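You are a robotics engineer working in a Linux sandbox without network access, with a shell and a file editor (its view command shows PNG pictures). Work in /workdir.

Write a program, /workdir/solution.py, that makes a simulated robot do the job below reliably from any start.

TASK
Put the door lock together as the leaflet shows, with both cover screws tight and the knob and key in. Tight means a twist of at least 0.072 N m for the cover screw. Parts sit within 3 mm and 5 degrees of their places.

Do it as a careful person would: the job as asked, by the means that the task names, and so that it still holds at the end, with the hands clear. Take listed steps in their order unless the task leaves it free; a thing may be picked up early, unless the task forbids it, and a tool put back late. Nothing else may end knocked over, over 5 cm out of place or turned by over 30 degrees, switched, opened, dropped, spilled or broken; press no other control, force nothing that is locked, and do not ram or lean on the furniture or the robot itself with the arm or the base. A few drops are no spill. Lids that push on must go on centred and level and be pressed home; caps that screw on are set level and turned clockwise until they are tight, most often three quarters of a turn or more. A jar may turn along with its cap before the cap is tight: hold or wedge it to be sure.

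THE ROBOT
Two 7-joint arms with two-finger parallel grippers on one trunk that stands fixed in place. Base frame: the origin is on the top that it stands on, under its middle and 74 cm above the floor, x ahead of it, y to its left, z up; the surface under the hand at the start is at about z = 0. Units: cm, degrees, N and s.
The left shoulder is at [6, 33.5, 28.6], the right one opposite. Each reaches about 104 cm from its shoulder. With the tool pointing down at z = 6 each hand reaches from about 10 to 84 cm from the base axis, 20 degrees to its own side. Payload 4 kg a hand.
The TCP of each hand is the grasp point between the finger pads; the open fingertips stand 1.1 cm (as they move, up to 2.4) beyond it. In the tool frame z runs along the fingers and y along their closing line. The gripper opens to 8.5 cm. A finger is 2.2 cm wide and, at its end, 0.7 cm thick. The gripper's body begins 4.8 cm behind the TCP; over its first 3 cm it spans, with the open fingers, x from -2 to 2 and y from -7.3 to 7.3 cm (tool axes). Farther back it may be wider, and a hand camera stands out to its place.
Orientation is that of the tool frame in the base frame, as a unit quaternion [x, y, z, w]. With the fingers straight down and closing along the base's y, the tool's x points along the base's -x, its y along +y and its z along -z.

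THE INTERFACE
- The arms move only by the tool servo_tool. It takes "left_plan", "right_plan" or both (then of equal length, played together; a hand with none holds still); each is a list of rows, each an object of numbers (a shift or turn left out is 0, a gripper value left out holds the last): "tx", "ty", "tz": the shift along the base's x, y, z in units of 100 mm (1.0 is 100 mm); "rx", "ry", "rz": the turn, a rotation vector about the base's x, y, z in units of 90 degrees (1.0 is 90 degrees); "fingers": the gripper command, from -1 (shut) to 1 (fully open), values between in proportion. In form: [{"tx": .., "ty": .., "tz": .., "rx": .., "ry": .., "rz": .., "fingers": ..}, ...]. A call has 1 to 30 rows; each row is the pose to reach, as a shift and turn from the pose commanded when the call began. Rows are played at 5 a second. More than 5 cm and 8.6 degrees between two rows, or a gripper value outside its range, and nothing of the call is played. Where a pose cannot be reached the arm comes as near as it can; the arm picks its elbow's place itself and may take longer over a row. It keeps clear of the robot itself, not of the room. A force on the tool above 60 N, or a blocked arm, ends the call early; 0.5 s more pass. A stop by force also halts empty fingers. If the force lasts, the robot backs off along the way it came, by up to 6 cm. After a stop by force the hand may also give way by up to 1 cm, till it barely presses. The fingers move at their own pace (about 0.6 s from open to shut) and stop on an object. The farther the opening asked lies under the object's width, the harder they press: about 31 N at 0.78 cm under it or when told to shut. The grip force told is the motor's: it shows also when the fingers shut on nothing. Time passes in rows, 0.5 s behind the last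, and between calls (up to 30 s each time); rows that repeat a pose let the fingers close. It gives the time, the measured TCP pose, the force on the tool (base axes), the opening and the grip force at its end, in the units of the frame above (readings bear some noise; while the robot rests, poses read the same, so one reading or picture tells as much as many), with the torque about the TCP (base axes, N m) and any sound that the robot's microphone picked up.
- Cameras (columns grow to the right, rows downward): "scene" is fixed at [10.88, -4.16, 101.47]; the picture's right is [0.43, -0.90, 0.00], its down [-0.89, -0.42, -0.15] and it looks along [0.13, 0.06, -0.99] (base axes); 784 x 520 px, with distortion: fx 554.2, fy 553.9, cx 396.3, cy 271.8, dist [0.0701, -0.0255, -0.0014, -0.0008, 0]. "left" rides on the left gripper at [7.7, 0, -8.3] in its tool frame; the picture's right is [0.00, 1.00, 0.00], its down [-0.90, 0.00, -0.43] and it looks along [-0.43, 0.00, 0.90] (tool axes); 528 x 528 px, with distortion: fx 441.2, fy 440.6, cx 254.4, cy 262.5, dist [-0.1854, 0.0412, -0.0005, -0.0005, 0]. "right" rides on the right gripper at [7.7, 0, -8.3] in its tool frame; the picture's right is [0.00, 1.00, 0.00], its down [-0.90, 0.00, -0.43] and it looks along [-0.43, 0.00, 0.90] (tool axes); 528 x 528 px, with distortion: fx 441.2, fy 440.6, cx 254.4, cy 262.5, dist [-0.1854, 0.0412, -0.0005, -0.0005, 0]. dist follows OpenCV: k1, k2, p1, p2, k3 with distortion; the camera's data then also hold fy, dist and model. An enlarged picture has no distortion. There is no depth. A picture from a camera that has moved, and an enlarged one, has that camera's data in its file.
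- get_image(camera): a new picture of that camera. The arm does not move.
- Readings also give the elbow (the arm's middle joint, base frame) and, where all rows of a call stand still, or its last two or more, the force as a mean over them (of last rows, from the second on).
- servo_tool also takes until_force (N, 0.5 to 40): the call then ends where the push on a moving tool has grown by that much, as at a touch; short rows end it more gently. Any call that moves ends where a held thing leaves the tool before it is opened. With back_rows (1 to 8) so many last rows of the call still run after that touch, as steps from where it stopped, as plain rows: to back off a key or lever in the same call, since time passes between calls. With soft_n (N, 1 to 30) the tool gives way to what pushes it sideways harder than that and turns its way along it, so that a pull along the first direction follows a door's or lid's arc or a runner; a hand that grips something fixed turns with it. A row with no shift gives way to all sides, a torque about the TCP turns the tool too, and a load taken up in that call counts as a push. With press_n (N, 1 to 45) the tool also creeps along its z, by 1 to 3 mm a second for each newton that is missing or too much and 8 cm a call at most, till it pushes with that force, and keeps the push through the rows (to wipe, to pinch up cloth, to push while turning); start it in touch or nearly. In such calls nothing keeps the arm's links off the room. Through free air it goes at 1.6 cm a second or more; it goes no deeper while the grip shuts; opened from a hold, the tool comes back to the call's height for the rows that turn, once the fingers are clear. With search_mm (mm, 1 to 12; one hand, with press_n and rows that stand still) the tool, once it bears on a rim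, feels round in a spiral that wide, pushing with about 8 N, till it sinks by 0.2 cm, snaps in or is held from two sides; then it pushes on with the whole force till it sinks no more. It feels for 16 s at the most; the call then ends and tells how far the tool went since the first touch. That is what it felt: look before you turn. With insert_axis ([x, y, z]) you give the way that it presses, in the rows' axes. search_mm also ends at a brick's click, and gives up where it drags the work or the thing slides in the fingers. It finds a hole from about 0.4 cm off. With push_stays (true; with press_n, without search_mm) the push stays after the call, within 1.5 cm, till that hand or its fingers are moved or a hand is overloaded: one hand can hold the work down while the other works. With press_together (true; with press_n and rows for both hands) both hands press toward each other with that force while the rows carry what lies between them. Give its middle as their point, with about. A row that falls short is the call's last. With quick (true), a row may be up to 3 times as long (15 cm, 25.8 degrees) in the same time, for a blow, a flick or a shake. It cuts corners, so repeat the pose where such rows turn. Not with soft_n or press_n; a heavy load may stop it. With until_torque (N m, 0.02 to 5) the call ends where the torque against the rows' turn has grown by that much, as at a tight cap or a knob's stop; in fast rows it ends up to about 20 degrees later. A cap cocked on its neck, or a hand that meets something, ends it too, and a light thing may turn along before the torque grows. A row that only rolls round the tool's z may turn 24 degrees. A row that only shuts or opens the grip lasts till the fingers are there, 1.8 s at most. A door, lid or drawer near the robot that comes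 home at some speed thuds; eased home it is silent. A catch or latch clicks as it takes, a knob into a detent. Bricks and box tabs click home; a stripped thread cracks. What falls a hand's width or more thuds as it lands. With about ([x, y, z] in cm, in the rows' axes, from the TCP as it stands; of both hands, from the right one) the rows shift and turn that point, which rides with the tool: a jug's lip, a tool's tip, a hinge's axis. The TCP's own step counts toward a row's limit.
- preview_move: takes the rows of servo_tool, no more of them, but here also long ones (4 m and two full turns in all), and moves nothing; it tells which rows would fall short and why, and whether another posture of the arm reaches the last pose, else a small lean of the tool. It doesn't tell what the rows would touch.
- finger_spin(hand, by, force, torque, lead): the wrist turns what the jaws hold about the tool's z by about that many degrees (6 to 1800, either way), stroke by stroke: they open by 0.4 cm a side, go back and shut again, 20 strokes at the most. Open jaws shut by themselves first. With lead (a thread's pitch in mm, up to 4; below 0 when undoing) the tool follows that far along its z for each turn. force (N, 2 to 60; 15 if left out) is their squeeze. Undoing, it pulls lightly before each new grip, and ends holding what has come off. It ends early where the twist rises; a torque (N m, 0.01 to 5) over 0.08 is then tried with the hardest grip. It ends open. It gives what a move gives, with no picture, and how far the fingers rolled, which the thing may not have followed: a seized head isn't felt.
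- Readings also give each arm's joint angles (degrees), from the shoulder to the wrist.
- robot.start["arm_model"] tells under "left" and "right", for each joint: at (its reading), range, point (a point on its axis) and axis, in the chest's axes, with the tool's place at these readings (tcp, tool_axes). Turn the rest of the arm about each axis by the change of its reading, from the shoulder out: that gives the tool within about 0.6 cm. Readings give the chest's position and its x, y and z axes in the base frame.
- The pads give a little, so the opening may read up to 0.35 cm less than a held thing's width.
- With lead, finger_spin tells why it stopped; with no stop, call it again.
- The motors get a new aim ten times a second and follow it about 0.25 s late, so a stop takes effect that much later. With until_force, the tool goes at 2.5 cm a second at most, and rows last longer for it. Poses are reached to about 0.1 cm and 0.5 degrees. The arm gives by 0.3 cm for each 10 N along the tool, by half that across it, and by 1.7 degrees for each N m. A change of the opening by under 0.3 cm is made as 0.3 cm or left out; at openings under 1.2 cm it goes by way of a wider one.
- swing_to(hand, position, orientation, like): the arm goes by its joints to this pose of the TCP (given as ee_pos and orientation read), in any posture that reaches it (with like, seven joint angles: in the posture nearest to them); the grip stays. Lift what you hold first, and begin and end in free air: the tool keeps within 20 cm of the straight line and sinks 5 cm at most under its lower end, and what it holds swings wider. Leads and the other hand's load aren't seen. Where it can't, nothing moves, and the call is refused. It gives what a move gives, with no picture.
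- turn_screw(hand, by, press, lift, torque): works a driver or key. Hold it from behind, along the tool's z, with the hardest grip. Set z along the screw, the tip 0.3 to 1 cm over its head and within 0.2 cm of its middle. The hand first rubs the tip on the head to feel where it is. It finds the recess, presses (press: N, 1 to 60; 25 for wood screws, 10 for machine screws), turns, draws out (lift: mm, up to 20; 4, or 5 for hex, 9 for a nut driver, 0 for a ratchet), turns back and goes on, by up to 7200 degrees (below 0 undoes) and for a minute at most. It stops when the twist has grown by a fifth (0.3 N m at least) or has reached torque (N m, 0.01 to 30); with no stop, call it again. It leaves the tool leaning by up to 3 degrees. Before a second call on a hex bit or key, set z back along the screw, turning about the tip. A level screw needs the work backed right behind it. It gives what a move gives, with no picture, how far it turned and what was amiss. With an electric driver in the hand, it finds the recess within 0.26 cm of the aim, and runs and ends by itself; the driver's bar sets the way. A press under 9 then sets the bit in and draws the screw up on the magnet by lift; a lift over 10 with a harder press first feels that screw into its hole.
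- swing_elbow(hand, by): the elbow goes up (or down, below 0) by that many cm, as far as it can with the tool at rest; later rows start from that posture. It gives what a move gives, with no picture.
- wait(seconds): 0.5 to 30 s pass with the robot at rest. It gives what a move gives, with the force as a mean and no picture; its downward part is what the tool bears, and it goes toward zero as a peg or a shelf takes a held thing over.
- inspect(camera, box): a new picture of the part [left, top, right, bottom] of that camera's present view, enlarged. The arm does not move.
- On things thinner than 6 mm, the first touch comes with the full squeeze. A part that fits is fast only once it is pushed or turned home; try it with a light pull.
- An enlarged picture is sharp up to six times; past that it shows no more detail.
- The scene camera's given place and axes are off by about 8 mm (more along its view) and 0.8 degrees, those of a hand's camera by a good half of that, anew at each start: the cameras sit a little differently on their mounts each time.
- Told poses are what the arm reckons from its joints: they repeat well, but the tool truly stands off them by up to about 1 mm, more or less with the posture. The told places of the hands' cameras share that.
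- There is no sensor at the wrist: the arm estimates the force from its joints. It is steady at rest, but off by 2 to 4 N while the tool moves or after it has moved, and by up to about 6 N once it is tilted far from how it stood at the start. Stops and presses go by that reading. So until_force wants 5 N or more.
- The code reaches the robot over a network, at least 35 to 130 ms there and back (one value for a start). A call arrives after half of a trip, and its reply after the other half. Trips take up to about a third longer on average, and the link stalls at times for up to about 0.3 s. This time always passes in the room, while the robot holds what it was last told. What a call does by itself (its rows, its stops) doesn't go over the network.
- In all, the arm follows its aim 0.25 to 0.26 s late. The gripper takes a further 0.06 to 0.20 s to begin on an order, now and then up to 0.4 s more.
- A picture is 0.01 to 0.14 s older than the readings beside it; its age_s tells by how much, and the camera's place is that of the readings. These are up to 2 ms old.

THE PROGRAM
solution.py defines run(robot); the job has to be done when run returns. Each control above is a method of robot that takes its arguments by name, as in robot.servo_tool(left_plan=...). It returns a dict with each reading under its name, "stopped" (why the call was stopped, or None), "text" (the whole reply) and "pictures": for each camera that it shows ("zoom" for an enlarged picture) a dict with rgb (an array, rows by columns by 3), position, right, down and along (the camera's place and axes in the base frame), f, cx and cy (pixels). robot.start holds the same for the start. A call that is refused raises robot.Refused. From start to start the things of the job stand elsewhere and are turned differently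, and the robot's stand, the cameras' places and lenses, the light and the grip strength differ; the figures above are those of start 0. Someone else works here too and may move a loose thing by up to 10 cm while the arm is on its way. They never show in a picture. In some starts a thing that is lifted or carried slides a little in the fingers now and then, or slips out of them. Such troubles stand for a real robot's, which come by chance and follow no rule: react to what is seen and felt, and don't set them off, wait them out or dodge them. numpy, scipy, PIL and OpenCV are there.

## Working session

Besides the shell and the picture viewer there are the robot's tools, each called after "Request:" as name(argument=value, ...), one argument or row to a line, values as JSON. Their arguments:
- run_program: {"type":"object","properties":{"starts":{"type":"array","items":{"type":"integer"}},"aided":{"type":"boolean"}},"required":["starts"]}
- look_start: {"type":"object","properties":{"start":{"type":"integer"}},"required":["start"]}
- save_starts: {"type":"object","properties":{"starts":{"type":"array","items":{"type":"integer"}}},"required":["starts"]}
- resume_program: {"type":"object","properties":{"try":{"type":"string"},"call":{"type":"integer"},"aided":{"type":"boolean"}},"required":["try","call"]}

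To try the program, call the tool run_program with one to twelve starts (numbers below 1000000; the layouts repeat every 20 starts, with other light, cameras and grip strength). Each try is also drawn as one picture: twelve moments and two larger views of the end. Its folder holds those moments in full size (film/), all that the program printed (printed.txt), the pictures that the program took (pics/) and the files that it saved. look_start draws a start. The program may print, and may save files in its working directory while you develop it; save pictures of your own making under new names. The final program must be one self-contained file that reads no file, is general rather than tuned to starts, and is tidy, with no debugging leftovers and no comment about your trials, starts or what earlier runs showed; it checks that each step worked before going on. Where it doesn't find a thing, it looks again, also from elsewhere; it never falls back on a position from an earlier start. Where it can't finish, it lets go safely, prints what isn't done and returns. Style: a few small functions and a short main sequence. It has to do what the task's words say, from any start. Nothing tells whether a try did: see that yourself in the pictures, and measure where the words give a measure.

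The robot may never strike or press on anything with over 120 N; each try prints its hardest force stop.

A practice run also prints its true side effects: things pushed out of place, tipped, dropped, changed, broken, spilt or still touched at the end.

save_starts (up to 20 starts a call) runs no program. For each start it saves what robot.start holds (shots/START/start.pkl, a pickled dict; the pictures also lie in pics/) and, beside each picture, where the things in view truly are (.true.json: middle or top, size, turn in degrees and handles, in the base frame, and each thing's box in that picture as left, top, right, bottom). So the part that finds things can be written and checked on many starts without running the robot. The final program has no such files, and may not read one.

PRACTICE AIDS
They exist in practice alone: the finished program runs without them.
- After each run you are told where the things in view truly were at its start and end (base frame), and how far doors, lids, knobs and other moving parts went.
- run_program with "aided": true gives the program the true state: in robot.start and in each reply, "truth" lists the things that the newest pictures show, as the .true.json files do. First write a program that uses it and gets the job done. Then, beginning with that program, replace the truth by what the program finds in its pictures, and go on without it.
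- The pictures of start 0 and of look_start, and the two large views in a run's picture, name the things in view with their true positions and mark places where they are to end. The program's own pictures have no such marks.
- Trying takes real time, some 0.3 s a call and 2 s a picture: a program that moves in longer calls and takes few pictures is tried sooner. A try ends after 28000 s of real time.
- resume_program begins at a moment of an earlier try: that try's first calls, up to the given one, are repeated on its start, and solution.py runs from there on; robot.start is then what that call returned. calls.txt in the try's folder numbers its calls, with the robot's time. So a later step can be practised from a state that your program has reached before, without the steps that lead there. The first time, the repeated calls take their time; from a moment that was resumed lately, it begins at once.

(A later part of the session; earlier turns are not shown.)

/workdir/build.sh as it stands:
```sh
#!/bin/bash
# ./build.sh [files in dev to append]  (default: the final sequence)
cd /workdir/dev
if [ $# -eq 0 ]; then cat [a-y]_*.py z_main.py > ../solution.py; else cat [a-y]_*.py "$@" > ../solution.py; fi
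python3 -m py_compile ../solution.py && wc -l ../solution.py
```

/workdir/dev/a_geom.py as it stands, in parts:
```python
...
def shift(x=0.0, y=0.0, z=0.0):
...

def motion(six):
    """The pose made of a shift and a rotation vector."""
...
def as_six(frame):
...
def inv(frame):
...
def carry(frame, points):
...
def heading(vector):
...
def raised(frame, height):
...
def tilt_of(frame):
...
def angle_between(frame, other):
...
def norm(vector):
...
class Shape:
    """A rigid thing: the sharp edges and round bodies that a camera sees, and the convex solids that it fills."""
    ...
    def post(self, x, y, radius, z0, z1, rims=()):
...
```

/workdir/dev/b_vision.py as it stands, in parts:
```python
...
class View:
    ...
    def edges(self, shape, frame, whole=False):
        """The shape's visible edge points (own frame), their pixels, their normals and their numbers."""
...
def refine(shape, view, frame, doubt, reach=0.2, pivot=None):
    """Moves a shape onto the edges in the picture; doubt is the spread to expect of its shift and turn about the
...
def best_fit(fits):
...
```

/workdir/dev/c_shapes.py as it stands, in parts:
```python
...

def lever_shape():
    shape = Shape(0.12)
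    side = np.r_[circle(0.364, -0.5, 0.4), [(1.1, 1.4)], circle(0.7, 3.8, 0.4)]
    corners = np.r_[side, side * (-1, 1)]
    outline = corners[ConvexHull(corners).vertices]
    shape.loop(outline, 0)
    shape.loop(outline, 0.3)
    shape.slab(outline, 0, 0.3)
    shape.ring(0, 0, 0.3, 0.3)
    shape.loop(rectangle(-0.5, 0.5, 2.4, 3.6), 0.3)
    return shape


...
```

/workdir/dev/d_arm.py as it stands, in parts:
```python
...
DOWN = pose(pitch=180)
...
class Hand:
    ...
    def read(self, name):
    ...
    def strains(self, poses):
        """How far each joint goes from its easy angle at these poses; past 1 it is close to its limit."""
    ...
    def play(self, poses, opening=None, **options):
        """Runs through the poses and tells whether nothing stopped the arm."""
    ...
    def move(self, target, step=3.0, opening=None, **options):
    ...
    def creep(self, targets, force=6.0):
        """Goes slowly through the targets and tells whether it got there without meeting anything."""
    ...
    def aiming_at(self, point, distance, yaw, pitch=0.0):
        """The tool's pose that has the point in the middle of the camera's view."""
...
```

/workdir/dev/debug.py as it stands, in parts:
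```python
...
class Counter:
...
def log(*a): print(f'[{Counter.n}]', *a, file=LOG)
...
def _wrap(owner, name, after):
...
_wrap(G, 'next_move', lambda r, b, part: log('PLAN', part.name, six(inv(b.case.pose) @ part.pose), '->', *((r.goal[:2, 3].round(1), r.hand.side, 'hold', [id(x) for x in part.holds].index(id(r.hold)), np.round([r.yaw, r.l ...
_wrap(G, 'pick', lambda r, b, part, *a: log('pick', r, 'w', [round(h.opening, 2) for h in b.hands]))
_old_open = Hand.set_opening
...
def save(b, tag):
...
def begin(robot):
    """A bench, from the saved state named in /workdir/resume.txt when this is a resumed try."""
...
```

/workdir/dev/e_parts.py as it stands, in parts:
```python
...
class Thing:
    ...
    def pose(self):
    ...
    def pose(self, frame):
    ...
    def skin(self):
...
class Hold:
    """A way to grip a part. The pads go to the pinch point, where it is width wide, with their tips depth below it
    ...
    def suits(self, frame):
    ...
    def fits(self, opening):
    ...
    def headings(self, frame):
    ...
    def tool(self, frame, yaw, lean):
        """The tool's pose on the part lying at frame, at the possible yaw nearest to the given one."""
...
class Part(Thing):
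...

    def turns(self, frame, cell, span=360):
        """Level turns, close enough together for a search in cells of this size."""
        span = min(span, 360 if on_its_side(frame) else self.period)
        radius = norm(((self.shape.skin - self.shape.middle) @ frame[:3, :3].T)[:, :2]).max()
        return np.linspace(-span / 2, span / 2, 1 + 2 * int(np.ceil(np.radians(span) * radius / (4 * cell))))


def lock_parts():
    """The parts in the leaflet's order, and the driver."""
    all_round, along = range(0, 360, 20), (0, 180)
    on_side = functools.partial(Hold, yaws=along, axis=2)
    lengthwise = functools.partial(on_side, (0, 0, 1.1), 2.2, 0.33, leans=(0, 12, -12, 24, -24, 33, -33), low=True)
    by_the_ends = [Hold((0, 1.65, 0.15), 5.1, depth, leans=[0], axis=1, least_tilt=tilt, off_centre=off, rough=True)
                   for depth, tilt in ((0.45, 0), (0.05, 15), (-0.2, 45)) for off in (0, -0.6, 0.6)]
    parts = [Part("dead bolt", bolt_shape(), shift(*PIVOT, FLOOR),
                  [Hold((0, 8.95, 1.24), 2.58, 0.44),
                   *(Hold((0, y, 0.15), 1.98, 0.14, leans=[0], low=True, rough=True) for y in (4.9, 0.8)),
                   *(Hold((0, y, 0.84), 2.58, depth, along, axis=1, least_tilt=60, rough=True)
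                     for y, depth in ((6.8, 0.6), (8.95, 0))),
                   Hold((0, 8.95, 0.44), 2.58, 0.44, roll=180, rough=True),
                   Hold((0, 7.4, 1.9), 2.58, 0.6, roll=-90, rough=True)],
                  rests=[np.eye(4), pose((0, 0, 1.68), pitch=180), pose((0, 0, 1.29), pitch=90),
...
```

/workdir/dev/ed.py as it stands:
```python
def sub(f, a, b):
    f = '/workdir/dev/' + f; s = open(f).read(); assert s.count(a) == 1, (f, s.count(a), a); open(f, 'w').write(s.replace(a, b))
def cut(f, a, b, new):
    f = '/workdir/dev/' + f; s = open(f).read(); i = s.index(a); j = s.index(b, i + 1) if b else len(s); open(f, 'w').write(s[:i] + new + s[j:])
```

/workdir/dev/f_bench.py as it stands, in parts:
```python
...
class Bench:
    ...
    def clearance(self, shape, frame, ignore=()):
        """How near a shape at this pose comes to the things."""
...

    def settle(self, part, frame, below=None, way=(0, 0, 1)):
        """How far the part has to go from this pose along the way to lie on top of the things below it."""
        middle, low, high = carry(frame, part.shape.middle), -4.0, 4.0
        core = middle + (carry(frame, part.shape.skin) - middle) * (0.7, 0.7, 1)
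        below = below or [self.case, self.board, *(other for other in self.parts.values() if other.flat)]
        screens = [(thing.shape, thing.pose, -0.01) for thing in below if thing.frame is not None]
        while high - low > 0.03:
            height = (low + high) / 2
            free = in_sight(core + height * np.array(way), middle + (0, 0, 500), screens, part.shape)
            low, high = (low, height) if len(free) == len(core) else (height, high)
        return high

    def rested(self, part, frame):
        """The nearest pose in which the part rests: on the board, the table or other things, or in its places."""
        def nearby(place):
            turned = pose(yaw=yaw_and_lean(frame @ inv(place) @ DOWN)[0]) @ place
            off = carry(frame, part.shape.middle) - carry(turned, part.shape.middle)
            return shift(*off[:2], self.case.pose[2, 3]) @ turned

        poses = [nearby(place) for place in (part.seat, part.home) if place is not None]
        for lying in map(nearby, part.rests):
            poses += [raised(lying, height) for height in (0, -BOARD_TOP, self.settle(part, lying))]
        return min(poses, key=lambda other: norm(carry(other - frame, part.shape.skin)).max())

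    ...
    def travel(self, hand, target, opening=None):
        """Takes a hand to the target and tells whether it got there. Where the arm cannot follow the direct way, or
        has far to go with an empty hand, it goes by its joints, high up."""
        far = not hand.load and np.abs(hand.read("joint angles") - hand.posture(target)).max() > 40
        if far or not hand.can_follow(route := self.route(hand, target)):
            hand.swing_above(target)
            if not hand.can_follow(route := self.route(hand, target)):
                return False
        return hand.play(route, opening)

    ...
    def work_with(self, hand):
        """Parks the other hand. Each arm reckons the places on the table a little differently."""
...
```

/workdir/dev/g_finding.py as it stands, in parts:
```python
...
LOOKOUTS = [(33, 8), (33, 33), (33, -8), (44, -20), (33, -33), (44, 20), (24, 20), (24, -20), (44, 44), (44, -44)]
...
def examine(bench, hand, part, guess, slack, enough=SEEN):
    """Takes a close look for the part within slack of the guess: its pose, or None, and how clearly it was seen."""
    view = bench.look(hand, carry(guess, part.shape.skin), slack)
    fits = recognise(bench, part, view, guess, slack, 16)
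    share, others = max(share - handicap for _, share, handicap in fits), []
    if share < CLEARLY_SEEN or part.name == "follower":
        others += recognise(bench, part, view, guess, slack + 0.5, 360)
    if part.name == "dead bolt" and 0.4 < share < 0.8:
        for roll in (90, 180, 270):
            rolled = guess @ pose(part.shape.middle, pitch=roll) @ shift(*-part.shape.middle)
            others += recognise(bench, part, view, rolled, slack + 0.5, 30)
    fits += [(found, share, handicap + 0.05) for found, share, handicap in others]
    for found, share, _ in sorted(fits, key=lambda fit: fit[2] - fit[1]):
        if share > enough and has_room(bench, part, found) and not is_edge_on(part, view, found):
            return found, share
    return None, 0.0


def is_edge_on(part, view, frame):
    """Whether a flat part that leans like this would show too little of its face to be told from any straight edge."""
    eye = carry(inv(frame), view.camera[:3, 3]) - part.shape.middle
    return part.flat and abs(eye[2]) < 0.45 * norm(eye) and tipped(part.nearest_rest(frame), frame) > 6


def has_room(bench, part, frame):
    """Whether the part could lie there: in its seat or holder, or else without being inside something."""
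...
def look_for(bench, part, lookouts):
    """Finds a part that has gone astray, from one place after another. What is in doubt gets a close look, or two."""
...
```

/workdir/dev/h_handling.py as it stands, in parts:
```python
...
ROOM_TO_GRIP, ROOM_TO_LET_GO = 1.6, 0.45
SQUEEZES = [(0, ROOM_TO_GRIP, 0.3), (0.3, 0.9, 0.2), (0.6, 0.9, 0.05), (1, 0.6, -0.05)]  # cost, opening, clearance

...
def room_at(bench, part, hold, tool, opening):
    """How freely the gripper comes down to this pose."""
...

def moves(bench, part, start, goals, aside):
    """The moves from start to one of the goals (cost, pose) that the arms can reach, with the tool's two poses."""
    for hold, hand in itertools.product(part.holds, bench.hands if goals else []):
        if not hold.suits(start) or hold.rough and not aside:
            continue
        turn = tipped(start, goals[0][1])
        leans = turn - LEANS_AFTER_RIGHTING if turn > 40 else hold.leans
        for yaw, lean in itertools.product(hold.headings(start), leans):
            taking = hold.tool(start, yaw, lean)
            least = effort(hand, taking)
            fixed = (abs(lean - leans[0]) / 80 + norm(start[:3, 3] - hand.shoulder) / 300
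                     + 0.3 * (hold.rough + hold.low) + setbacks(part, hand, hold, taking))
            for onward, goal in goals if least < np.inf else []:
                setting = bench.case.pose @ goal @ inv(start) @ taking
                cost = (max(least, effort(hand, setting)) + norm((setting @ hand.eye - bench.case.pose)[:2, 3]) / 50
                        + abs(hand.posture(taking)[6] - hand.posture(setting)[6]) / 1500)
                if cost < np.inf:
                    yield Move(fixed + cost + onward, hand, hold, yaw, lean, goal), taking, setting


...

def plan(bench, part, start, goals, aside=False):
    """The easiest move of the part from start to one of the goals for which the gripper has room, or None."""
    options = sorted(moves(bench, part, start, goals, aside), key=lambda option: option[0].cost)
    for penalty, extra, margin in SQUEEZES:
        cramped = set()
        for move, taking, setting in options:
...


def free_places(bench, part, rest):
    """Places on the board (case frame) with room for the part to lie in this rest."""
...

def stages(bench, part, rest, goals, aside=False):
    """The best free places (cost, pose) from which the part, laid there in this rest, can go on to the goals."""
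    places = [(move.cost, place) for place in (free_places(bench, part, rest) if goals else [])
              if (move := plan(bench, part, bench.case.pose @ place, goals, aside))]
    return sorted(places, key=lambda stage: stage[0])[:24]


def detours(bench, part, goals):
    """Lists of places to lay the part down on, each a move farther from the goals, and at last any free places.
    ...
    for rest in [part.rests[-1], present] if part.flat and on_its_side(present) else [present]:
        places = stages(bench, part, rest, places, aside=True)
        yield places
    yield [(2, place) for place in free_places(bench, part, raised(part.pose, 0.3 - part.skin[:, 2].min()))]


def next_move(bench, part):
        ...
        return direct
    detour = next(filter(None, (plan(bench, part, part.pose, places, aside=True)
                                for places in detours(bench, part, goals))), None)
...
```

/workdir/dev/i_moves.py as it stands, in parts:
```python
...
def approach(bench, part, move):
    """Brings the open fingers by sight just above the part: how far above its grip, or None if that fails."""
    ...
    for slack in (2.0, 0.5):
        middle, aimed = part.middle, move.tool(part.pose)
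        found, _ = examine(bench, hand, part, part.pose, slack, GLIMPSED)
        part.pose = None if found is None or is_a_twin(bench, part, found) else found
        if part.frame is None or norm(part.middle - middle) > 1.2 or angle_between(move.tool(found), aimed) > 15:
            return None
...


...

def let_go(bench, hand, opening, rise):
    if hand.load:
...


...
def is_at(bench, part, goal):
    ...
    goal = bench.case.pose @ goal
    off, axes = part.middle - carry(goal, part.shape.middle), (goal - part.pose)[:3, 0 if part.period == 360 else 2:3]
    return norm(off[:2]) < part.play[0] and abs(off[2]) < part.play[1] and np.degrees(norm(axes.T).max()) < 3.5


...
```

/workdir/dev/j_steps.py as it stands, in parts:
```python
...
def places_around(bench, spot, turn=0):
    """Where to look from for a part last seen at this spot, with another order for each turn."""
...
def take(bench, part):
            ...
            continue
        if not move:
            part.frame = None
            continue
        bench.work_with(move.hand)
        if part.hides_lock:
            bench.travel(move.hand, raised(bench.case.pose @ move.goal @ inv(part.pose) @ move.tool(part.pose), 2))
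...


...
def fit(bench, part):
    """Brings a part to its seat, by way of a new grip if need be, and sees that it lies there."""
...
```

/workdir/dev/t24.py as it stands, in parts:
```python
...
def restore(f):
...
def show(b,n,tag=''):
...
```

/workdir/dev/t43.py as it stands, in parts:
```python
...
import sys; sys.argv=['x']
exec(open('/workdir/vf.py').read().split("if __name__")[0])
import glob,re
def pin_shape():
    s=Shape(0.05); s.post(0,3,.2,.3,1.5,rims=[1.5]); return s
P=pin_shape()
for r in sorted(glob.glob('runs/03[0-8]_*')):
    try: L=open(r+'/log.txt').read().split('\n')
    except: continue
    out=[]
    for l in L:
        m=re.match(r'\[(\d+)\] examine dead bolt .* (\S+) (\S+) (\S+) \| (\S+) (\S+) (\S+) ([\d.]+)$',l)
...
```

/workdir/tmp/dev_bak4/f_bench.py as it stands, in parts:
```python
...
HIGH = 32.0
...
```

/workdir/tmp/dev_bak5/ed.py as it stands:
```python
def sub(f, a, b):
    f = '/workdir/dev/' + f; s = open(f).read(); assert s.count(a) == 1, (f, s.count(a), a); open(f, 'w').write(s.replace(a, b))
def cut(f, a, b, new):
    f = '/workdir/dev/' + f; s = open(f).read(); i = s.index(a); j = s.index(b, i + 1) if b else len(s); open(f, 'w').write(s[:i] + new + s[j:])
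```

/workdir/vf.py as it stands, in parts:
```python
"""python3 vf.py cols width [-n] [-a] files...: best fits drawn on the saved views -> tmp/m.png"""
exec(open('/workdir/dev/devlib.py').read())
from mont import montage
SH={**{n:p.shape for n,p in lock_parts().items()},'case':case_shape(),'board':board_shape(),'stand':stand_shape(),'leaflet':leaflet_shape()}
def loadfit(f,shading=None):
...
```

```bash
cd /workdir && cat runs/03[3-8]_*/log.txt | grep PREVIEW | sed -E 's/^\[[0-9]+\] +PREVIEW (left|right) hand would fall short: //; s/[0-9.]+/N/g' | cut -c1-150 | sort | uniq -c | sort -rn | head; cat runs/03[3-8]_*/log.txt | grep -E "^\[[0-9]+\] travel" | awk '{print $NF}' | sort -n | awk '{a[NR]=$1} END{print NR, a[int(NR*.5)], a[int(NR*.9)], a[NR-5], a[NR-3], a[NR-2], a[NR]}'; grep -H "^\[[0-9]*\] travel" runs/03[5-8]_*/log.txt | awk '$NF>70' | cut -c6-140 | head -20
```

```text
     15 row N, N, N, N, N, N, N, N, N (row N: the arm would meet the other arm; short by N cm and N degrees; another posture of the arm reaches
      2 row N, N (row N: joint N, N at its end (N is at the shoulder); short by N cm and N degrees; another posture of the arm reaches the las
      2 row N, N (row N: joint N, N at its end (N is at the shoulder); short by N cm and N degrees; another posture of the arm reaches the la
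      2 row N (row N: joint N, N at its end (N is at the shoulder); short by N cm and N degrees; no clear posture reaches the last pose from he
      1 row N, N, N, N, N, N, N, N (row N: the arm would meet the other arm; short by N cm and N degrees; another posture of the arm reaches th
      1 row N, N, N, N, N, N, N (row N: the arm would meet the other arm; short by N cm and N degrees; another posture of the arm reaches the las
      1 row N, N, N, N, N, N (row N: joint N, N at its end (N is at the shoulder); short by N cm and N degrees; another posture of the arm
      1 row N, N, N, N, N (row N: joint N, N at its end (N is at the shoulder); short by N cm and N degrees; another posture of the arm re
      1 row N (row N: joint N at its end (N is at the shoulder); short by N cm and N degrees; another posture of the arm reaches the last pose)
79 38 63 91 238 238 328
035_start4/log.txt:[291] travel l [30.  11.3  5.2] err 34.88 174.3 [  23   92 -128   89   96   98  176] drift 279
035_start5/log.txt:[149] travel r [32.2 26.9 10.1] err 0.03 0.4 [ 46  80 -92  49  84  98  -6] drift 91
035_start5/log.txt:[156] travel r [31.5 -4.1  7.6] err 0.09 0.1 [  4  81 -99 115  78  94 -31] drift 98
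037_start13/log.txt:[117] travel r [26.7  7.5  8.7] err 0.05 0.4 [ 37  43 -41 102  37  50 175] drift 328
038_start6/log.txt:[94] travel r [34.9  8.5  3.4] err 29.37 2.0 [ -4 108 -78  83 139 -78 -50] drift 238
038_start6/log.txt:[96] travel r [34.9  8.5  3.4] err 27.75 0.6 [ -3 109 -76  82 139 -80 -50] drift 238
```

```bash
cd /workdir && cp -r dev tmp/dev_bak6 && cat > tmp/e1.py <<'E'
exec(open('/workdir/dev/ed.py').read())
sub('c_shapes.py','''def lever_shape():''','''def pin_shape():
    """The pin on the bolt's tail."""
    shape = Shape(0.05)
    shape.post(0, 3, 0.2, 0.3, 1.5, rims=[1.5])
    return shape


def lever_shape():''')
sub('g_finding.py','''    if part.name == "dead bolt" and 0.4 < share < 0.8:
''','''    if share > 0.4 and is_wrong_side_up(part, view, best_fit(fits)[0]):
''')
sub('g_finding.py','''        if share > enough and has_room(bench, part, found) and not is_edge_on(part, view, found):
''','''        if (share > enough and has_room(bench, part, found) and not is_edge_on(part, view, found)
                and not is_wrong_side_up(part, view, found)):
''')
sub('g_finding.py','''def is_edge_on(part''','''def is_wrong_side_up(part, view, frame):
    """The bolt looks much the same from both sides but for its pin. Whether that speaks against this pose."""
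    pin, over = pin_shape(), tilt_of(frame) > 130
    upright = frame @ part.rests[1] if over and part.name == "dead bolt" else frame
    if part.name != "dead bolt" or len(view.edges(pin, upright)[0]) < 20:
        return False
    _, share = refine(pin, view, upright, (0.1, 0.1, 0.02, 1, 1, 0.1), 0.15)
    return share > 0.3 if over else share < 0.15


def is_edge_on(part''')
sub('e_parts.py','''    def turns(self, frame''','''    def turn_between(self, frame, other):
        """About the angle between two poses of it, but for a turn that does not show."""
        return np.degrees(norm((frame - other)[:3, 0 if self.period == 360 else 2:3].T).max())

    def turns(self, frame''')
sub('i_moves.py','''    off, axes = part.middle - carry(goal, part.shape.middle), (goal - part.pose)[:3, 0 if part.period == 360 else 2:3]
    return norm(off[:2]) < part.play[0] and abs(off[2]) < part.play[1] and np.degrees(norm(axes.T).max()) < 3.5''',
'''    off = part.middle - carry(goal, part.shape.middle)
    return norm(off[:2]) < part.play[0] and abs(off[2]) < part.play[1] and part.turn_between(goal, part.pose) < 3.5''')
sub('i_moves.py','''        middle, aimed = part.middle, move.tool(part.pose)
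''','''        middle, before = part.middle, part.pose
''')
sub('i_moves.py','''angle_between(move.tool(found), aimed) > 15''','''part.turn_between(found, before) > 20''')
sub('f_bench.py','''        far = not hand.load and''','''        if max(hand.strains([target])) > 1.4:
            return False
        far = not hand.load and''')
E
python3 tmp/e1.py; ./build.sh; cat > dev/t44.py <<'E'
"""levers lying in the case: which holds have room, after a slide along y"""
exec(open('/workdir/dev/t24.py').read().rsplit("if __name__",1)[0])
b=restore('runs/038_start7/state_lever1.pkl'); p=b.parts['lever 2']
for h in b.hands:
    print([round(max(h.strains([h.aiming_at(np.array([x,y,0]),HIGH+11,90*h.sign,25.5)])),2) for x,y in LOOKOUTS if (y>=0)==(h.sign>0)], max(h.strains([pose((26, 64 * h.sign, HIGH), 170 * h.sign) @ DOWN])))
for six in ([-4.12,1.12,.93,-.3,-22.7,-.2],[-1.01,1.42,1.14,-1.9,40.4,11.9]):
    F=motion(six)
    for dy in (0,-.5,-1,-1.5,-2,-3,1):
        p.frame=shift(y=dy)@F; o=[]
        for i,h in enumerate(p.holds):
            if not (h.suits(p.pose) or h.axis==0): continue
            r=max(room_at(b,p,h,h.tool(p.pose,y,l),h.width+.6) for y in h.headings(p.pose) for l in h.leans)
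            o.append(f'{i}:{r:.2f}')
        print(dy,'%.2f'%b.clearance(p.shape,p.pose,[p]),' '.join(o))
E
python3 dev/t44.py
```

```text
1841 ../solution.py
[np.float64(0.73), np.float64(0.81), np.float64(0.66), np.float64(1.03), np.float64(0.82)] 0.5385256745854119
[np.float64(0.73), np.float64(0.66), np.float64(0.81), np.float64(1.03), np.float64(0.82)] 0.5373610313880871
0 -0.03 0:-0.43 1:-0.49 2:-0.28 3:-0.62 4:-0.28 5:-0.28 6:-0.35 7:-0.28 8:-0.28 12:-0.50 13:-0.09
-0.5 -0.03 0:-0.48 1:-0.49 2:-0.27 3:-0.12 4:-0.27 5:-0.27 6:-0.12 7:-0.12 8:-0.12 12:-0.50 13:-0.47
-1 -0.03 0:-0.48 1:-0.50 2:-0.25 3:-0.08 4:0.03 5:0.03 6:-0.08 7:0.19 8:0.19 12:-0.50 13:-0.50
-1.5 -0.03 0:-0.48 1:-0.50 2:-0.25 3:-0.08 4:-0.08 5:-0.08 6:-0.08 7:0.03 8:0.03 12:-0.50 13:-0.50
-2 -0.03 0:-0.48 1:-0.50 2:-0.27 3:-0.32 4:-0.27 5:-0.27 6:-0.08 7:0.03 8:0.03 12:-0.50 13:-0.50
-3 -0.03 0:-0.48 1:-0.50 2:-0.30 3:-0.22 4:-0.22 5:-0.22 6:-0.08 7:-0.14 8:-0.14 12:-0.50 13:-0.50
1 -0.03 0:-0.29 1:-0.49 2:-0.31 3:-0.64 4:-0.31 5:-0.31 6:-0.64 7:-0.31 8:-0.31 12:-0.49 13:-0.24
0 -0.02 0:-0.34 1:-0.35 2:-0.32 3:-0.49 4:-0.49 5:-0.49 6:-0.32 7:-0.32 8:-0.32 12:-0.29 13:-0.43
-0.5 -0.07 0:-0.41 1:-0.46 2:-0.11 3:-0.30 4:-0.30 5:-0.27 6:-0.09 7:-0.09 8:-0.09 12:-0.26 13:-0.36
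-1 -0.12 0:-0.27 1:-0.29 2:-0.00 3:-0.01 4:0.07 5:0.07 6:-0.01 7:0.07 8:0.07 12:-0.17 13:-0.35
-1.5 -0.14 0:-0.29 1:-0.21 2:-0.25 3:-0.08 4:-0.11 5:-0.11 6:0.13 7:0.29 8:0.29 12:-0.22 13:-0.45
-2 -0.14 0:-0.27 1:-0.23 2:-0.28 3:-0.11 4:-0.11 5:-0.11 6:0.23 7:0.29 8:0.29 12:-0.20 13:-0.43
-3 -0.14 0:-0.32 1:-0.20 2:-0.21 3:-0.35 4:-0.16 5:-0.16 6:-0.35 7:-0.16 8:-0.16 12:-0.17 13:-0.19
1 -0.27 0:-0.36 1:-0.35 2:-0.44 3:-0.62 4:-0.59 5:-0.59 6:-0.69 7:-0.69 8:-0.69 12:-0.38 13:-0.41
```

```bash
cd /workdir && cat > tmp/e2.py <<'E'
exec(open('/workdir/dev/ed.py').read())
sub('h_handling.py','''SQUEEZES = ''','''PRESSES = [Hold((0, y, 0.3), 0.3, -0.3, leans=[0], axis=1, off_centre=off)
           for y in (1.6, 0.8, 3.2) for off in (0, -0.3, 0.3, -0.7, 0.7)]
SQUEEZES = ''')
sub('h_handling.py','''def moves(bench, part, start, goals, aside):''','''def moves(bench, part, start, goals, holds):''')
sub('h_handling.py','''itertools.product(part.holds, bench.hands if goals else []):
        if not hold.suits(start) or hold.rough and not aside:
            continue
''','''itertools.product([hold for hold in holds if goals and hold.suits(start)], bench.hands):
''')
sub('h_handling.py','''def plan(bench, part, start, goals, aside=False):
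    """The easiest move of the part from start to one of the goals for which the gripper has room, or None."""
    options = sorted(moves(bench, part, start, goals, aside), key=lambda option: option[0].cost)''',
'''def plan(bench, part, start, goals, holds=None):
    """The easiest move of the part from start to one of the goals for which the gripper has room, or None."""
    holds = holds or [hold for hold in part.holds if not hold.rough]
    options = sorted(moves(bench, part, start, goals, holds), key=lambda option: option[0].cost)''')
sub('h_handling.py','''def stages(bench, part, rest, goals, aside=False):''','''def stages(bench, part, rest, goals, holds=None):''')
sub('h_handling.py','''bench.case.pose @ place, goals, aside))]''','''bench.case.pose @ place, goals, holds))]''')
sub('h_handling.py','''rest, places, aside=True)
        yield places
    yield [(2, place) for place in free_places(bench, part, raised(part.pose, 0.3 - part.skin[:, 2].min()))]
''','''rest, places, part.holds)
        yield places
    yield anywhere(bench, part)
''')
sub('h_handling.py','''def detours(''','''def anywhere(bench, part):
    """All free places (cost, pose) to let go of the part at, leaning as it does now."""
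    return [(2, place) for place in free_places(bench, part, raised(part.pose, 0.3 - part.skin[:, 2].min()))]


def detours(''')
sub('h_handling.py','''part.pose, places, aside=True)''','''part.pose, places, part.holds)''')
open('/workdir/dev/h_handling.py','a').write('''

def next_drag(bench, part):
    """A move that drags a lever, with the fingertips pressed on it, to where it can be gripped. None if there is none."""
    goals, places = [], anywhere(bench, part)
    for far, turn in itertools.product((1.5, 3), range(0, 360, 45)):
        step = carry(pose(yaw=heading(part.pose[:, 1]) + turn), (far, 0, 0))
        way = [shift(*share * step) @ part.pose for share in (0.3, 0.6, 1)]
        if all(bench.clearance(part.shape, frame, [part]) > -0.17 for frame in way):
            move = plan(bench, part, way[-1], places, part.holds)
            goals.append((far / 10 + (move.cost if move else 10), inv(bench.case.pose) @ way[-1]))
    return plan(bench, part, part.pose, goals, PRESSES)
''')
sub('i_moves.py','''def let_go(''','''def drag(bench, part, move):
    """Presses the fingertips on the part and draws it along to the move's goal."""
    hand, step = move.hand, (bench.case.pose @ move.goal - part.pose)[:2, 3]
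    bench.work_with(hand)
    if clear := approach(bench, part, dataclasses.replace(move, opening=move.hold.width)):
        hand.creep([raised(move.tool(part.pose), -0.6)])
        hand.play([hand.pose] * 4 + hand.way(hand.pose, shift(*step) @ hand.pose, 0.2), press_n=8)
        hand.move(raised(hand.pose, clear + 1), step=1.0)


def let_go(''')
sub('j_steps.py','''        if not move:
            part.frame = None
''','''        if not move:
            if part.name.startswith("lever") and (move := next_drag(bench, part)):
                drag(bench, part, move)
            part.frame = None
''')
sub('debug.py','''_wrap(G, 'pick',''','''_wrap(G, 'next_drag', lambda r, b, part: log('DRAG', *((six(r.goal), r.hand.side, r.hold.pinch, r.hold.off_centre, np.round([r.yaw, r.lean, r.opening, r.cost], 1)) if r else ['NONE'])))
_wrap(G, 'pick',''')
E
python3 tmp/e2.py; ./build.sh; grep -n "aside" dev/[a-j]_*.py; sed -n '/^def begin/,$p' dev/debug.py; cat dev/exp11.py; cat > dev/t44.py <<'E'
exec(open('/workdir/dev/t24.py').read().rsplit("if __name__",1)[0])
b=restore('runs/038_start7/state_lever1.pkl'); p=b.parts['lever 2']
for six in ([-4.12,1.12,.93,-.3,-22.7,-.2],[-4.13,1.17,.84,0,0,0],[-1.01,1.42,1.14,-1.9,40.4,11.9],[-2.65,-.02,.33,2.9,15.2,1]):
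    p.frame=motion(six); t=time.time(); m=next_drag(b,p)
    print(m and (as_six(m.goal).round(1),m.hand.side,m.hold.pinch,m.hold.off_centre,m.yaw,m.opening,m.cost),time.time()-t)
    if m: p.frame=m.goal; show(b,'lever 2')
E
python3 dev/t44.py
```

```text
1871 ../solution.py
def begin(robot):
    """A bench, from the saved state named in /workdir/resume.txt when this is a resumed try."""
    r = Counter(robot); name = open('/workdir/resume.txt').read().strip() if robot.start['t'] > 0 else None
    if not name:
        START[0] = robot.start; B[0] = Bench(r); return B[0], None
    st = pickle.load(open(name, 'rb')); r.start = START[0] = st['start']; b = B[0] = Bench(r); Counter.n = st['n']; Counter.last = st['reading']
    by = {**{t.name: t for t in b.things}, **{h.side: h for h in b.hands}, None: None}
    for h, m, l in zip(b.hands, st['mounts'], st['loads']): (h.mount, h.case_pose), h.load, h.reading = m, by[l], {**st['reading'], **robot.start}
    st['things'].setdefault('leaflet', st['things']['board'])
    for t in b.things: t.frame, t.holder = st['things'][t.name][0], by[st['things'][t.name][1]]
    b.landmark = by[st['landmark']]
    return b, name.split('state_')[1][:-4]

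def run(robot):
    b, done = begin(robot)
    steps = [(n.replace(' ', ''), f) for n, f in job(b)]
    if done: steps = steps[[n for n, _ in steps].index(done) + 1:]
    try:
        for n, f in steps:
            f(); save(b, n)
        print('all done')
    except (Unfinished, Dropped) as e:
        print('unfinished', n, repr(e)); log('unfinished', n, repr(e)); return
    for h in b.hands: b.park(h)
(array([ -4.1,  -0.4,   0.9,  -0.3, -22.7,  -0.2]), 'right', (0, 0.8, 0.3), 0.3, np.float64(180.15158932351795), 1.2, np.float64(11.675459948736426)) 24.991451263427734
 lever 2 [-4.1 -0.4] None 37.9
(array([-7.1,  1.2,  0.8, -0. , -0. ,  0. ]), 'right', (0, 1.6, 0.3), 0.3, np.float64(180.4049811829916), 1.2, np.float64(5.163847596341954)) 43.401150941848755
 lever 2 [-7.1  1.2] (array([-7.2, 12.8]), 'right', 2, array([180.4,   0. ,   6.7,   3. ])) 9.7
(array([-0.7, -0. ,  1.1, -1.9, 40.4, 11.9]), 'right', (0, 0.8, 0.3), 0, np.float64(191.98728503130002), 0.8999999999999999, np.float64(5.848560693025688)) 17.5508029460907
 lever 2 [-0.7 -0. ] (array([-7. , 12.7]), 'right', 7, array([192. ,   0. ,   6. ,   3.7])) 157.4
None 0.20177960395812988
```

```bash
cd /workdir && cat > tmp/e3.py <<'E'
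exec(open('/workdir/dev/ed.py').read())
s=open('/workdir/dev/h_handling.py').read(); s=s[:s.index('def next_drag')]+'''def next_drag(bench, part):
    """A move that drags a lever, with the fingertips pressed on it, to where there is most room to grip it."""
    goals = []
    for far, turn in itertools.product((1.1, 1.7, 3), range(0, 360, 45)):
        step = carry(pose(yaw=heading(part.pose[:, 1]) + turn), (far, 0, 0))
        *_, end = way = [shift(*share * step) @ part.pose for share in np.linspace(0, 1, 9)]
        if all(bench.clearance(part.shape, raised(frame, 0.15), [part]) > -0.1 for frame in way):
            room = max(room_at(bench, part, hold, hold.tool(end, yaw, 0), hold.width + 0.6)
                       for hold in part.holds if hold.suits(end) for yaw in hold.headings(end))
            goals.append((far / 10 - 5 * min(room, 0.4), inv(bench.case.pose) @ end))
    return plan(bench, part, part.pose, goals, PRESSES)
'''
open('/workdir/dev/h_handling.py','w').write(s)
E
python3 tmp/e3.py; ./build.sh; cat > dev/t44.py <<'E'
exec(open('/workdir/dev/t24.py').read().rsplit("if __name__",1)[0])
b=restore('runs/038_start7/state_lever1.pkl'); p=b.parts['lever 2']
for six in ([-4.12,1.12,.93,-.3,-22.7,-.2],[-4.13,1.17,.84,0,0,0],[-1.01,1.42,1.14,-1.9,40.4,11.9],[-2.65,-.02,.33,2.9,15.2,1]):
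    p.frame=motion(six); t=time.time(); m=next_drag(b,p)
    print(m and (as_six(m.goal).round(1),m.hand.side,m.hold.pinch,m.hold.off_centre,round(m.yaw),m.opening,round(m.cost,2)),round(time.time()-t,1))
    if m:
        p.frame=m.goal
        for i,h in enumerate(p.holds):
            if h.suits(p.pose):
                r=max((room_at(b,p,h,h.tool(p.pose,y,0),h.width+.6),room_at(b,p,h,h.tool(p.pose,y,0),h.width-.3)) for y in h.headings(p.pose))
                if r[0]>-.1: print('  ',i,np.round(r,2))
        t=time.time(); m=plan(b,p,p.pose,anywhere(b,p),p.holds); print('  ',m and ([id(x) for x in p.holds].index(id(m.hold)),m.cost),round(time.time()-t,1))
E
python3 dev/t44.py
```

```text
1872 ../solution.py
(array([ -4.1,   0. ,   0.9,  -0.3, -22.7,  -0.2]), 'right', (0, 0.8, 0.3), 0.3, 180, 1.2, np.float64(0.21)) 4.2
   3 [-0.08 -0.14]
   4 [ 0.03 -0.16]
   5 [ 0.03 -0.16]
   6 [-0.08 -0.13]
   7 [ 0.29 -0.14]
   8 [ 0.29 -0.14]
   None 4.4
None 0.1
(array([-0.7, -0.2,  1.1, -1.9, 40.4, 11.9]), 'right', (0, 0.8, 0.3), 0, 192, 0.8999999999999999, np.float64(0.73)) 4.8
   7 [0.29 0.12]
   8 [0.29 0.12]
   (7, np.float64(3.697604410576451)) 0.8
None 0.1
```

```bash
cd /workdir && cat > tmp/e4.py <<'E'
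exec(open('/workdir/dev/ed.py').read())
sub('e_parts.py','((0.45, 0), (0.05, 15), (-0.2, 45))','((0.45, 0), (0.05, 15), (-0.1, 15), (-0.25, 45))')
sub('h_handling.py','''            room = max(room_at(bench, part, hold, hold.tool(end, yaw, 0), hold.width + 0.6)
''','''            room = max(min(room_at(bench, part, hold, hold.tool(end, yaw, 0), hold.width + extra) + allowance
                           for extra, allowance in ((0.6, 0), (-0.3, 0.15))) - 0.2 * (hold.depth < 0)
''')
sub('f_bench.py','''    def settle(self, part, frame, below=None, way=(0, 0, 1)):
        """How far the part has to go from this pose along the way to lie on top of the things below it."""''',
'''    def settle(self, part, frame, below=None, way=(0, 0, 1), size=0.7):
        """How far the part has to go from this pose along the way for its core, of this size, to lie on top of the
        things below it."""''')
sub('f_bench.py','(0.7, 0.7, 1)','(size, size, 1)')
sub('f_bench.py','''        poses = [nearby(place) for place in (part.seat, part.home) if place is not None]
''','''        poses = [nearby(place) for place in (part.seat, part.home)
                 if place is not None and norm((self.case.pose @ place - frame)[:2, 3]) < 1.5]
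''')
sub('f_bench.py','self.settle(part, lying))','self.settle(part, lying, size=0.3))')
E
python3 tmp/e4.py; ./build.sh; python3 dev/t44.py; cat > dev/t45.py <<'E'
"""python3 dev/t45.py state.pkl part fits...: examine again on saved views"""
import sys; A=sys.argv[1:]; sys.argv=['x']
exec(open('/workdir/dev/t24.py').read().rsplit("if __name__",1)[0])
exec(open('/workdir/vf.py').read().split("if __name__")[0].replace("exec(open('/workdir/dev/devlib.py').read())",""))
b=restore(A[0]); p=b.parts[A[1]]; p.frame=None
for f in A[2:]:
    v,d=loadfit(f); b.case.pose=d['case']; b.look=lambda *a:v
    SHP={id(s):n for n,s in SH.items()}; v.screens=[(({t.name:t.shape for t in b.things}.get(SHP.get(id(s)),s)),q,m) for s,q,m in v.screens]
    F,s=examine(b,b.hands[0],p,d['fits'][0][1],1.0)
    print(f[-11:],None if F is None else as_six(inv(b.case.pose)@F).round(2),round(s,2))
E
python3 dev/t45.py runs/038_start7/state_lever1.pkl "lever 2" runs/038_start7/fits/{173,185,199,218,226,236,240,253,291}_ex0.pkl;  python3 dev/t45.py runs/038_start6/state_findingtheparts.pkl "dead bolt" runs/038_start6/fits/043_ex0.pkl; python3 dev/t45.py runs/036_start11/state_findingtheparts.pkl "dead bolt" runs/036_start11/fits/{095,103,105,127}_ex0.pkl;  python3 dev/t45.py runs/038_start16/state_findingtheparts.pkl "dead bolt" runs/038_start16/fits/{099,102,119}_ex0.pkl
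```

```text
1875 ../solution.py
(array([ -4.1,   0. ,   0.9,  -0.3, -22.7,  -0.2]), 'right', (0, 0.8, 0.3), 0.3, 180, 1.2, np.float64(1.59)) 6.2
   3 [-0.08 -0.14]
   4 [ 0.03 -0.16]
   5 [ 0.03 -0.16]
   6 [-0.08 -0.13]
   7 [ 0.29 -0.14]
   8 [ 0.29 -0.14]
   9 [-0.08 -0.08]
   10 [0.29 0.01]
   11 [0.29 0.01]
   (11, np.float64(3.650125787196923)) 1.9
None 0.1
(array([-0.7, -0.2,  1.1, -1.9, 40.4, 11.9]), 'right', (0, 0.8, 0.3), 0, 192, 0.8999999999999999, np.float64(0.84)) 6.6
   7 [0.29 0.12]
   8 [0.29 0.12]
   10 [0.43 0.27]
   11 [0.43 0.27]
   (10, np.float64(3.397603952012565)) 0.6
None 0.1
173_ex0.pkl [-2.37  0.04  0.97  0.01  0.   -0.39] 0.72
185_ex0.pkl [-2.32  0.03  0.95  0.01 -0.01 -0.61] 0.83
199_ex0.pkl [-4.12  1.16  0.85 -1.61 -6.94 -0.55] 0.9
218_ex0.pkl [-4.13  1.16  0.85 -1.43 -7.51 -0.48] 0.93
226_ex0.pkl [-4.12  1.16  0.84 -1.88 -7.   -0.58] 0.9
236_ex0.pkl [-4.22  1.13  0.44 -0.02 -0.01  0.07] 0.84
240_ex0.pkl [-4.18  1.17  0.91  0.27 -6.21 -0.44] 0.92
253_ex0.pkl [-4.13  1.17  0.87 -1.63 -7.32 -0.56] 0.93
291_ex0.pkl [-4.17  1.18  0.92  0.52 -5.99 -0.39] 0.92
043_ex0.pkl [-16.75  19.07  -0.27  -0.33  -0.8  -93.31] 0.88
095_ex0.pkl None 0.0
103_ex0.pkl [ -1.97   0.87   2.46  -5.11 162.76   5.5 ] 0.8
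105_ex0.pkl None 0.0
127_ex0.pkl [ -2.36  -0.06   2.09   0.3  179.98   0.03] 0.87
099_ex0.pkl [  2.31  14.74  -0.08   0.01  -0.03 101.67] 0.92
102_ex0.pkl [  2.38  14.67  -0.54  -3.08   1.89 101.32] 0.8
119_ex0.pkl [  2.33  14.76  -0.08   0.01  -0.03 101.65] 0.93
```

```bash
cd /workdir && sed -i "s/d\['fits'\]\[0\]\[1\]/d['fits'][1][1]/" dev/t45.py && python3 dev/t45.py runs/038_start7/state_lever1.pkl "lever 2" runs/038_start7/fits/{195,199,218,226,236,240,253,291}_ex0.pkl; cat > dev/exp15.py <<'E'
"""dev only: go on with a part of unknown place; env file part.txt = name, x, y (case frame) of where to look first"""
def run(robot):
    b, done = begin(robot)
    name, x, y = open('/workdir/part.txt').read().strip().split(',')
    part = b.parts[name]; part.frame = None
    Counter.n = int(open('/workdir/call.txt').read())
    try:
        look_for(b, part, places_around(b, carry(b.case.pose, (float(x), float(y), 0))))
        fit(b, part); save(b, name.replace(' ', '')); print('done')
    except (Unfinished, Dropped) as e:
        print('unfinished', repr(e)); log('unfinished', 'x', repr(e))
E
./build.sh debug.py exp15.py; echo /workdir/runs/038_start7/state_lever1.pkl > resume.txt; echo "lever 2,-3,3" > part.txt; echo 185 > call.txt; sed -n 183,187p runs/038_start7/calls.txt
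```

```text
195_ex0.pkl [ -4.12   1.11   0.9   -0.57 -22.66  -0.16] 0.95
199_ex0.pkl [ -4.08   1.16   0.85  -1.13 -17.46  -0.24] 0.94
218_ex0.pkl [ -4.08   1.16   0.85  -1.06 -17.94  -0.21] 0.95
226_ex0.pkl [ -4.07   1.16   0.85  -1.23 -17.64  -0.25] 0.95
236_ex0.pkl [-4.22  1.13  0.44 -0.02 -0.01  0.07] 0.84
240_ex0.pkl [-4.18  1.17  0.91  0.33 -6.1  -0.43] 0.92
253_ex0.pkl [-4.13  1.17  0.87 -1.63 -7.3  -0.56] 0.93
291_ex0.pkl [ -4.11   1.18   0.88   0.53 -16.44  -0.22] 0.98
1962 ../solution.py
183 328.8 s servo_tool
184 328.9 s get_image
185 329.3 s inspect
186 331.5 s servo_tool
187 336.2 s swing_to
```

Request:
resume_program(
  try="038_start7",
  call=185,
  aided=true,
)

```text
start 7: the program ran to its end; ended at 823 s after 180 calls; force stops 0; side effects: none; picture: runs/039_start7/film.png
truly, at the start (base frame, cm): dead bolt middle [20.2, 3.9, 1.9], turned 101.0 degrees; lock lever middle [26.0, 26.2, 2.0], turned -90.0 degrees; lock lever middle [32.2, 26.2, 2.0], turned -90.0 degrees; lock lever middle [38.4, 26.2, 2.0], turned -90.0 degrees; latch follower middle [42.7, 20.4, 2.2], turned -46.0 degrees; spring latch middle [42.7, 11.5, 1.9], turned -142.0 degrees; lock cover middle [28.0, -26.0, 2.9], turned -90.0 degrees; door knob middle [46.9, -21.2, 4.8], turned -66.0 degrees; door key middle [47.7, -2.5, 4.8], turned -90.0 degrees; cover screw middle [46.4, 1.8, 1.3], turned -3.0 degrees; cover screw middle [49.5, -6.6, 1.3], turned -69.0 degrees; electric cross screwdriver middle [46.9, -31.5, 16.9], turned -90.0 degrees; way bar (green end pushed in: it drives in; red: o middle [46.4, -31.5, 11.8], slid to 0.5 (shut -0.5, open 0.5); electric cross screwdriver shaft middle [47.0, -31.5, 6.5], turned to -0.0 degrees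 (shut 0.0, open 360.0); tool block middle [47.0, -31.5, 4.5], turned -90.0 degrees; lock leaflet middle [63.7, -6.5, 13.3], turned -90.0 degrees
truly, at the end (base frame, cm): dead bolt middle [31.5, -2.4, 2.3], turned -91.0 degrees; lock lever middle [26.0, 26.1, 2.0], turned -90.0 degrees; lock lever middle [31.5, -4.8, 2.3], turned -90.0 degrees; lock lever middle [31.6, -4.9, 2.0], turned -91.0 degrees; latch follower middle [42.7, 20.4, 2.2], turned -46.0 degrees; spring latch middle [42.7, 11.5, 1.9], turned -142.0 degrees; lock cover middle [28.0, -26.0, 2.9], turned -90.0 degrees; door knob middle [46.9, -21.2, 4.8], turned -66.0 degrees; door key middle [47.7, -2.5, 4.8], turned -90.0 degrees; cover screw middle [46.4, 1.8, 1.3], turned -3.0 degrees; lock case middle [33.9, -6.5, 2.5], turned -90.0 degrees; lock work board middle [36.5, -6.5, 2.3], turned -90.0 degrees; way bar (green end pushed in: it drives in; red: o middle [46.4, -31.5, 11.8], slid to 0.5 (shut -0.5, open 0.5); lock leaflet middle [63.7, -6.5, 13.3], turned -90.0 degrees; electric cross screwdriver shaft middle [47.0, -31.5, 6.5], turned to 0.4 degrees (shut 0.0, open 360.0); tool block middle [47.0, -31.5, 4.5], turned -90.0 degrees
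truly, parts that move: way bar (green end pushed in: it drives in; red: o slides from -5 (shut) to 5 (open) mm: 5 at the start, 5 to 5 on the way, 5 at the end; electric cross screwdriver shaft turns from 0 (shut) to 360 (open) degrees: -0 at the start, -0 to 0.4 on the way, 0.4 at the end
done
```

```bash
cd /workdir && grep -vE " reg |NO$" runs/039_start7/log.txt | cut -c1-150 | head -70
```

```text
[209] examine lever 2 r 0.27 (18: 0.88) 0.62 -4.17 1.13 0.92 | -0.1 -22.8 -0.1 0.88
[213] examine lever 2 r 0.62 (3: 0.95) 0.63 -4.08 1.16 0.86 | -1.2 -18.0 -0.2 0.95
[213] PLAN lever 2 -4.08 1.16 0.86 | -1.2 -18.0 -0.2 -> NONE
[213] DRAG -4.09 0.06 0.86 | -1.2 -18.0 -0.2 right (0, 1.6, 0.3) 0.3 [179.8   0.    1.2   1.5]
[218] examine lever 2 r 0.31 (3: 0.89) 0.37 -4.06 1.12 0.90 | 0.0 -22.7 -0.4 0.89
[220] examine lever 2 r 0.26 (3: 0.91) 0.33 -4.08 1.11 0.92 | -0.0 -22.7 -0.3 0.91
[222]   STOP servo_tool stopped in row 6 (right hand): the force on the tool changed by as much as was asked; the 
[222] creep 1.44 False left [-0.01  0.05  0.61] F [-1.  -0.1  0.9]
[224]   STOP servo_tool stopped in row 2 (right hand): the held thing left the tool; the commanded pose is now the
[241] examine lever 2 r 0.34 (18: 0.89) 0.52 -4.12 0.62 0.93 | 0.0 -22.4 -1.1 0.89
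[245] examine lever 2 r 0.59 (3: 0.95) 0.59 -4.09 0.66 0.86 | -1.4 -17.8 -1.1 0.95
[245] PLAN lever 2 -4.09 0.66 0.86 | -1.4 -17.8 -1.1 -> NONE
[245] DRAG -4.13 -1.04 0.86 | -1.4 -17.8 -1.1 right (0, 1.6, 0.3) 0.3 [178.9   0.    1.2   2. ]
[250] examine lever 2 r 0.29 (3: 0.85) 0.28 -4.08 0.63 0.88 | -0.3 -22.1 -1.0 0.85
[252] examine lever 2 r 0.31 (3: 0.88) 0.25 -4.07 0.65 0.87 | -0.1 -22.3 -1.1 0.88
[254]   STOP servo_tool stopped in row 6 (right hand): the force on the tool changed by as much as was asked; the 
[254] creep 1.43 False left [-0.01 -0.03  0.62] F [-0.8 -0.9  2.4]
[262] examine lever 2 r 0.39 (18: 0.83) 0.52 -4.16 0.14 0.92 | 0.4 -23.7 -3.8 0.83
[263] examine lever 2 r 0.58 (3: 0.87) 0.53 -4.16 0.14 0.94 | 0.6 -22.4 -3.6 0.87
[267] examine lever 2 r 0.59 (3: 0.94) 0.60 -4.15 0.19 0.83 | -1.1 -18.0 -3.5 0.94
[267] PLAN lever 2 -4.15 0.19 0.83 | -1.1 -18.0 -3.5 -> [-7.2 12.9] right hold 11 [176.7   0.    6.    3.9]
[272] examine lever 2 r 0.77 (3: 0.77) 0.77 -2.31 -0.10 1.00 | 0.0 -0.0 -1.5 0.77
[272] pick False w [2.67, 6.03]
[272] PLAN lever 2 -2.31 -0.10 1.00 | 0.0 -0.0 -1.5 -> [-2.4  0. ] left hold 1 [88.7  0.   3.1  1.9]
[280] examine lever 2 l 0.79 (3: 0.80) 0.80 -2.33 -0.09 0.90 | -0.0 -0.0 -1.4 0.80
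[280] pick False w [3.07, 6.03]
[289] examine lever 2 r 0.79 (3: 0.99) 0.80 -4.19 0.16 0.86 | -0.0 -22.0 -3.4 0.99
[293] examine lever 2 r 0.61 (3: 0.93) 0.57 -4.15 0.17 0.83 | -1.4 -18.3 -3.5 0.93
[293] PLAN lever 2 -4.15 0.17 0.83 | -1.4 -18.3 -3.5 -> NONE
[293] DRAG -4.22 -0.93 0.83 | -1.4 -18.3 -3.5 left (0, 3.2, 0.3) 0.3 [176.6   0.    1.2   1.8]
[301] examine lever 2 l 0.28 (3: 0.88) 0.26 -4.13 0.18 0.88 | 0.3 -22.1 -3.5 0.88
[303] examine lever 2 l 0.23 (6: 0.77) 0.24 -4.11 0.20 0.85 | 0.2 -22.2 -3.4 0.77
[305]   STOP servo_tool stopped in row 6 (left hand): the force on the tool changed by as much as was asked; the c
[305] creep 1.44 False left [ 0.06 -0.05  0.45] F [ 0.7 -0.2  3.9]
[307]   STOP servo_tool stopped in row 2 (left hand): the held thing left the tool; the commanded pose is now the 
[318] examine lever 2 r 0.76 (3: 0.92) 0.75 -4.07 -0.64 0.97 | 0.7 -21.9 0.1 0.92
[322] examine lever 2 r 0.60 (3: 0.95) 0.65 -4.05 -0.62 0.86 | -1.4 -17.2 0.1 0.95
[322] PLAN lever 2 -4.05 -0.62 0.86 | -1.4 -17.2 0.1 -> [-4.3 14. ] left hold 10 [360.2   0.    6.7   3.5]
[330] examine lever 2 l 0.43 (3: 0.96) 0.45 -4.08 -0.60 0.91 | -1.0 -20.6 -0.3 0.96
[332] examine lever 2 l 0.27 (3: 0.92) 0.30 -4.08 -0.60 0.88 | -0.2 -23.4 0.1 0.92
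[334] creep 0.83 True left [-0.03 -0.   -0.1 ] F [2.7 0.2 2. ]
[335] shut 5.08 40.1
[335] pick True w [5.08, 8.53]
[338]   STOP servo_tool stopped in row 7 (left hand): the held thing left the tool; the commanded pose is now the 
[338] creep 1.80 False left [-0.02 -0.01  0.37] F [2.1 1.2 2.5]
[340] PLAN lever 2 -4.37 13.99 -0.00 | -0.0 -0.0 90.4 -> [-2.4  0. ] left hold 1 [180.8   0.    3.8   1.4]
[345] examine lever 2 l 0.88 (3: 0.88) 0.88 -4.47 13.95 0.08 | -0.0 -0.0 86.4 0.88
[347] examine lever 2 l 0.86 (3: 0.86) 0.86 -4.47 13.95 0.08 | -0.0 -0.0 86.5 0.86
[349] creep 1.36 True left [-0.05 -0.03 -0.05] F [2.6 1.3 2.9]
[350] shut 2.2 40.2
[350] pick True w [2.2, 8.53]
[354] measure 0.26 0.92 hand -0.10 -0.14 0.00 | -0.2 -0.1 -0.1  off -0.09 -0.08 3.38 | 0.1 -0.0 0.2 w 2.20
[357] measure 0.91 0.91 hand -0.03 -0.03 -0.00 | -0.1 0.2 -0.0  off -0.02 -0.02 1.87 | 0.0 0.1 0.3 w 2.20
[359] creep 1.75 True left [-0.02  0.02 -0.04] F [ 1.7 -1.6  1.6]
[361] measure 0.87 0.86 hand 0.03 0.04 0.01 | 0.1 0.1 0.0  off -0.01 0.03 0.19 | -0.3 0.0 0.2 w 2.20
[365] examine lever 2 l 0.93 (3: 0.93) 0.93 -2.42 0.05 1.17 | -0.0 -0.0 0.1 0.93
[365] ===== lever2 t 822.6
```

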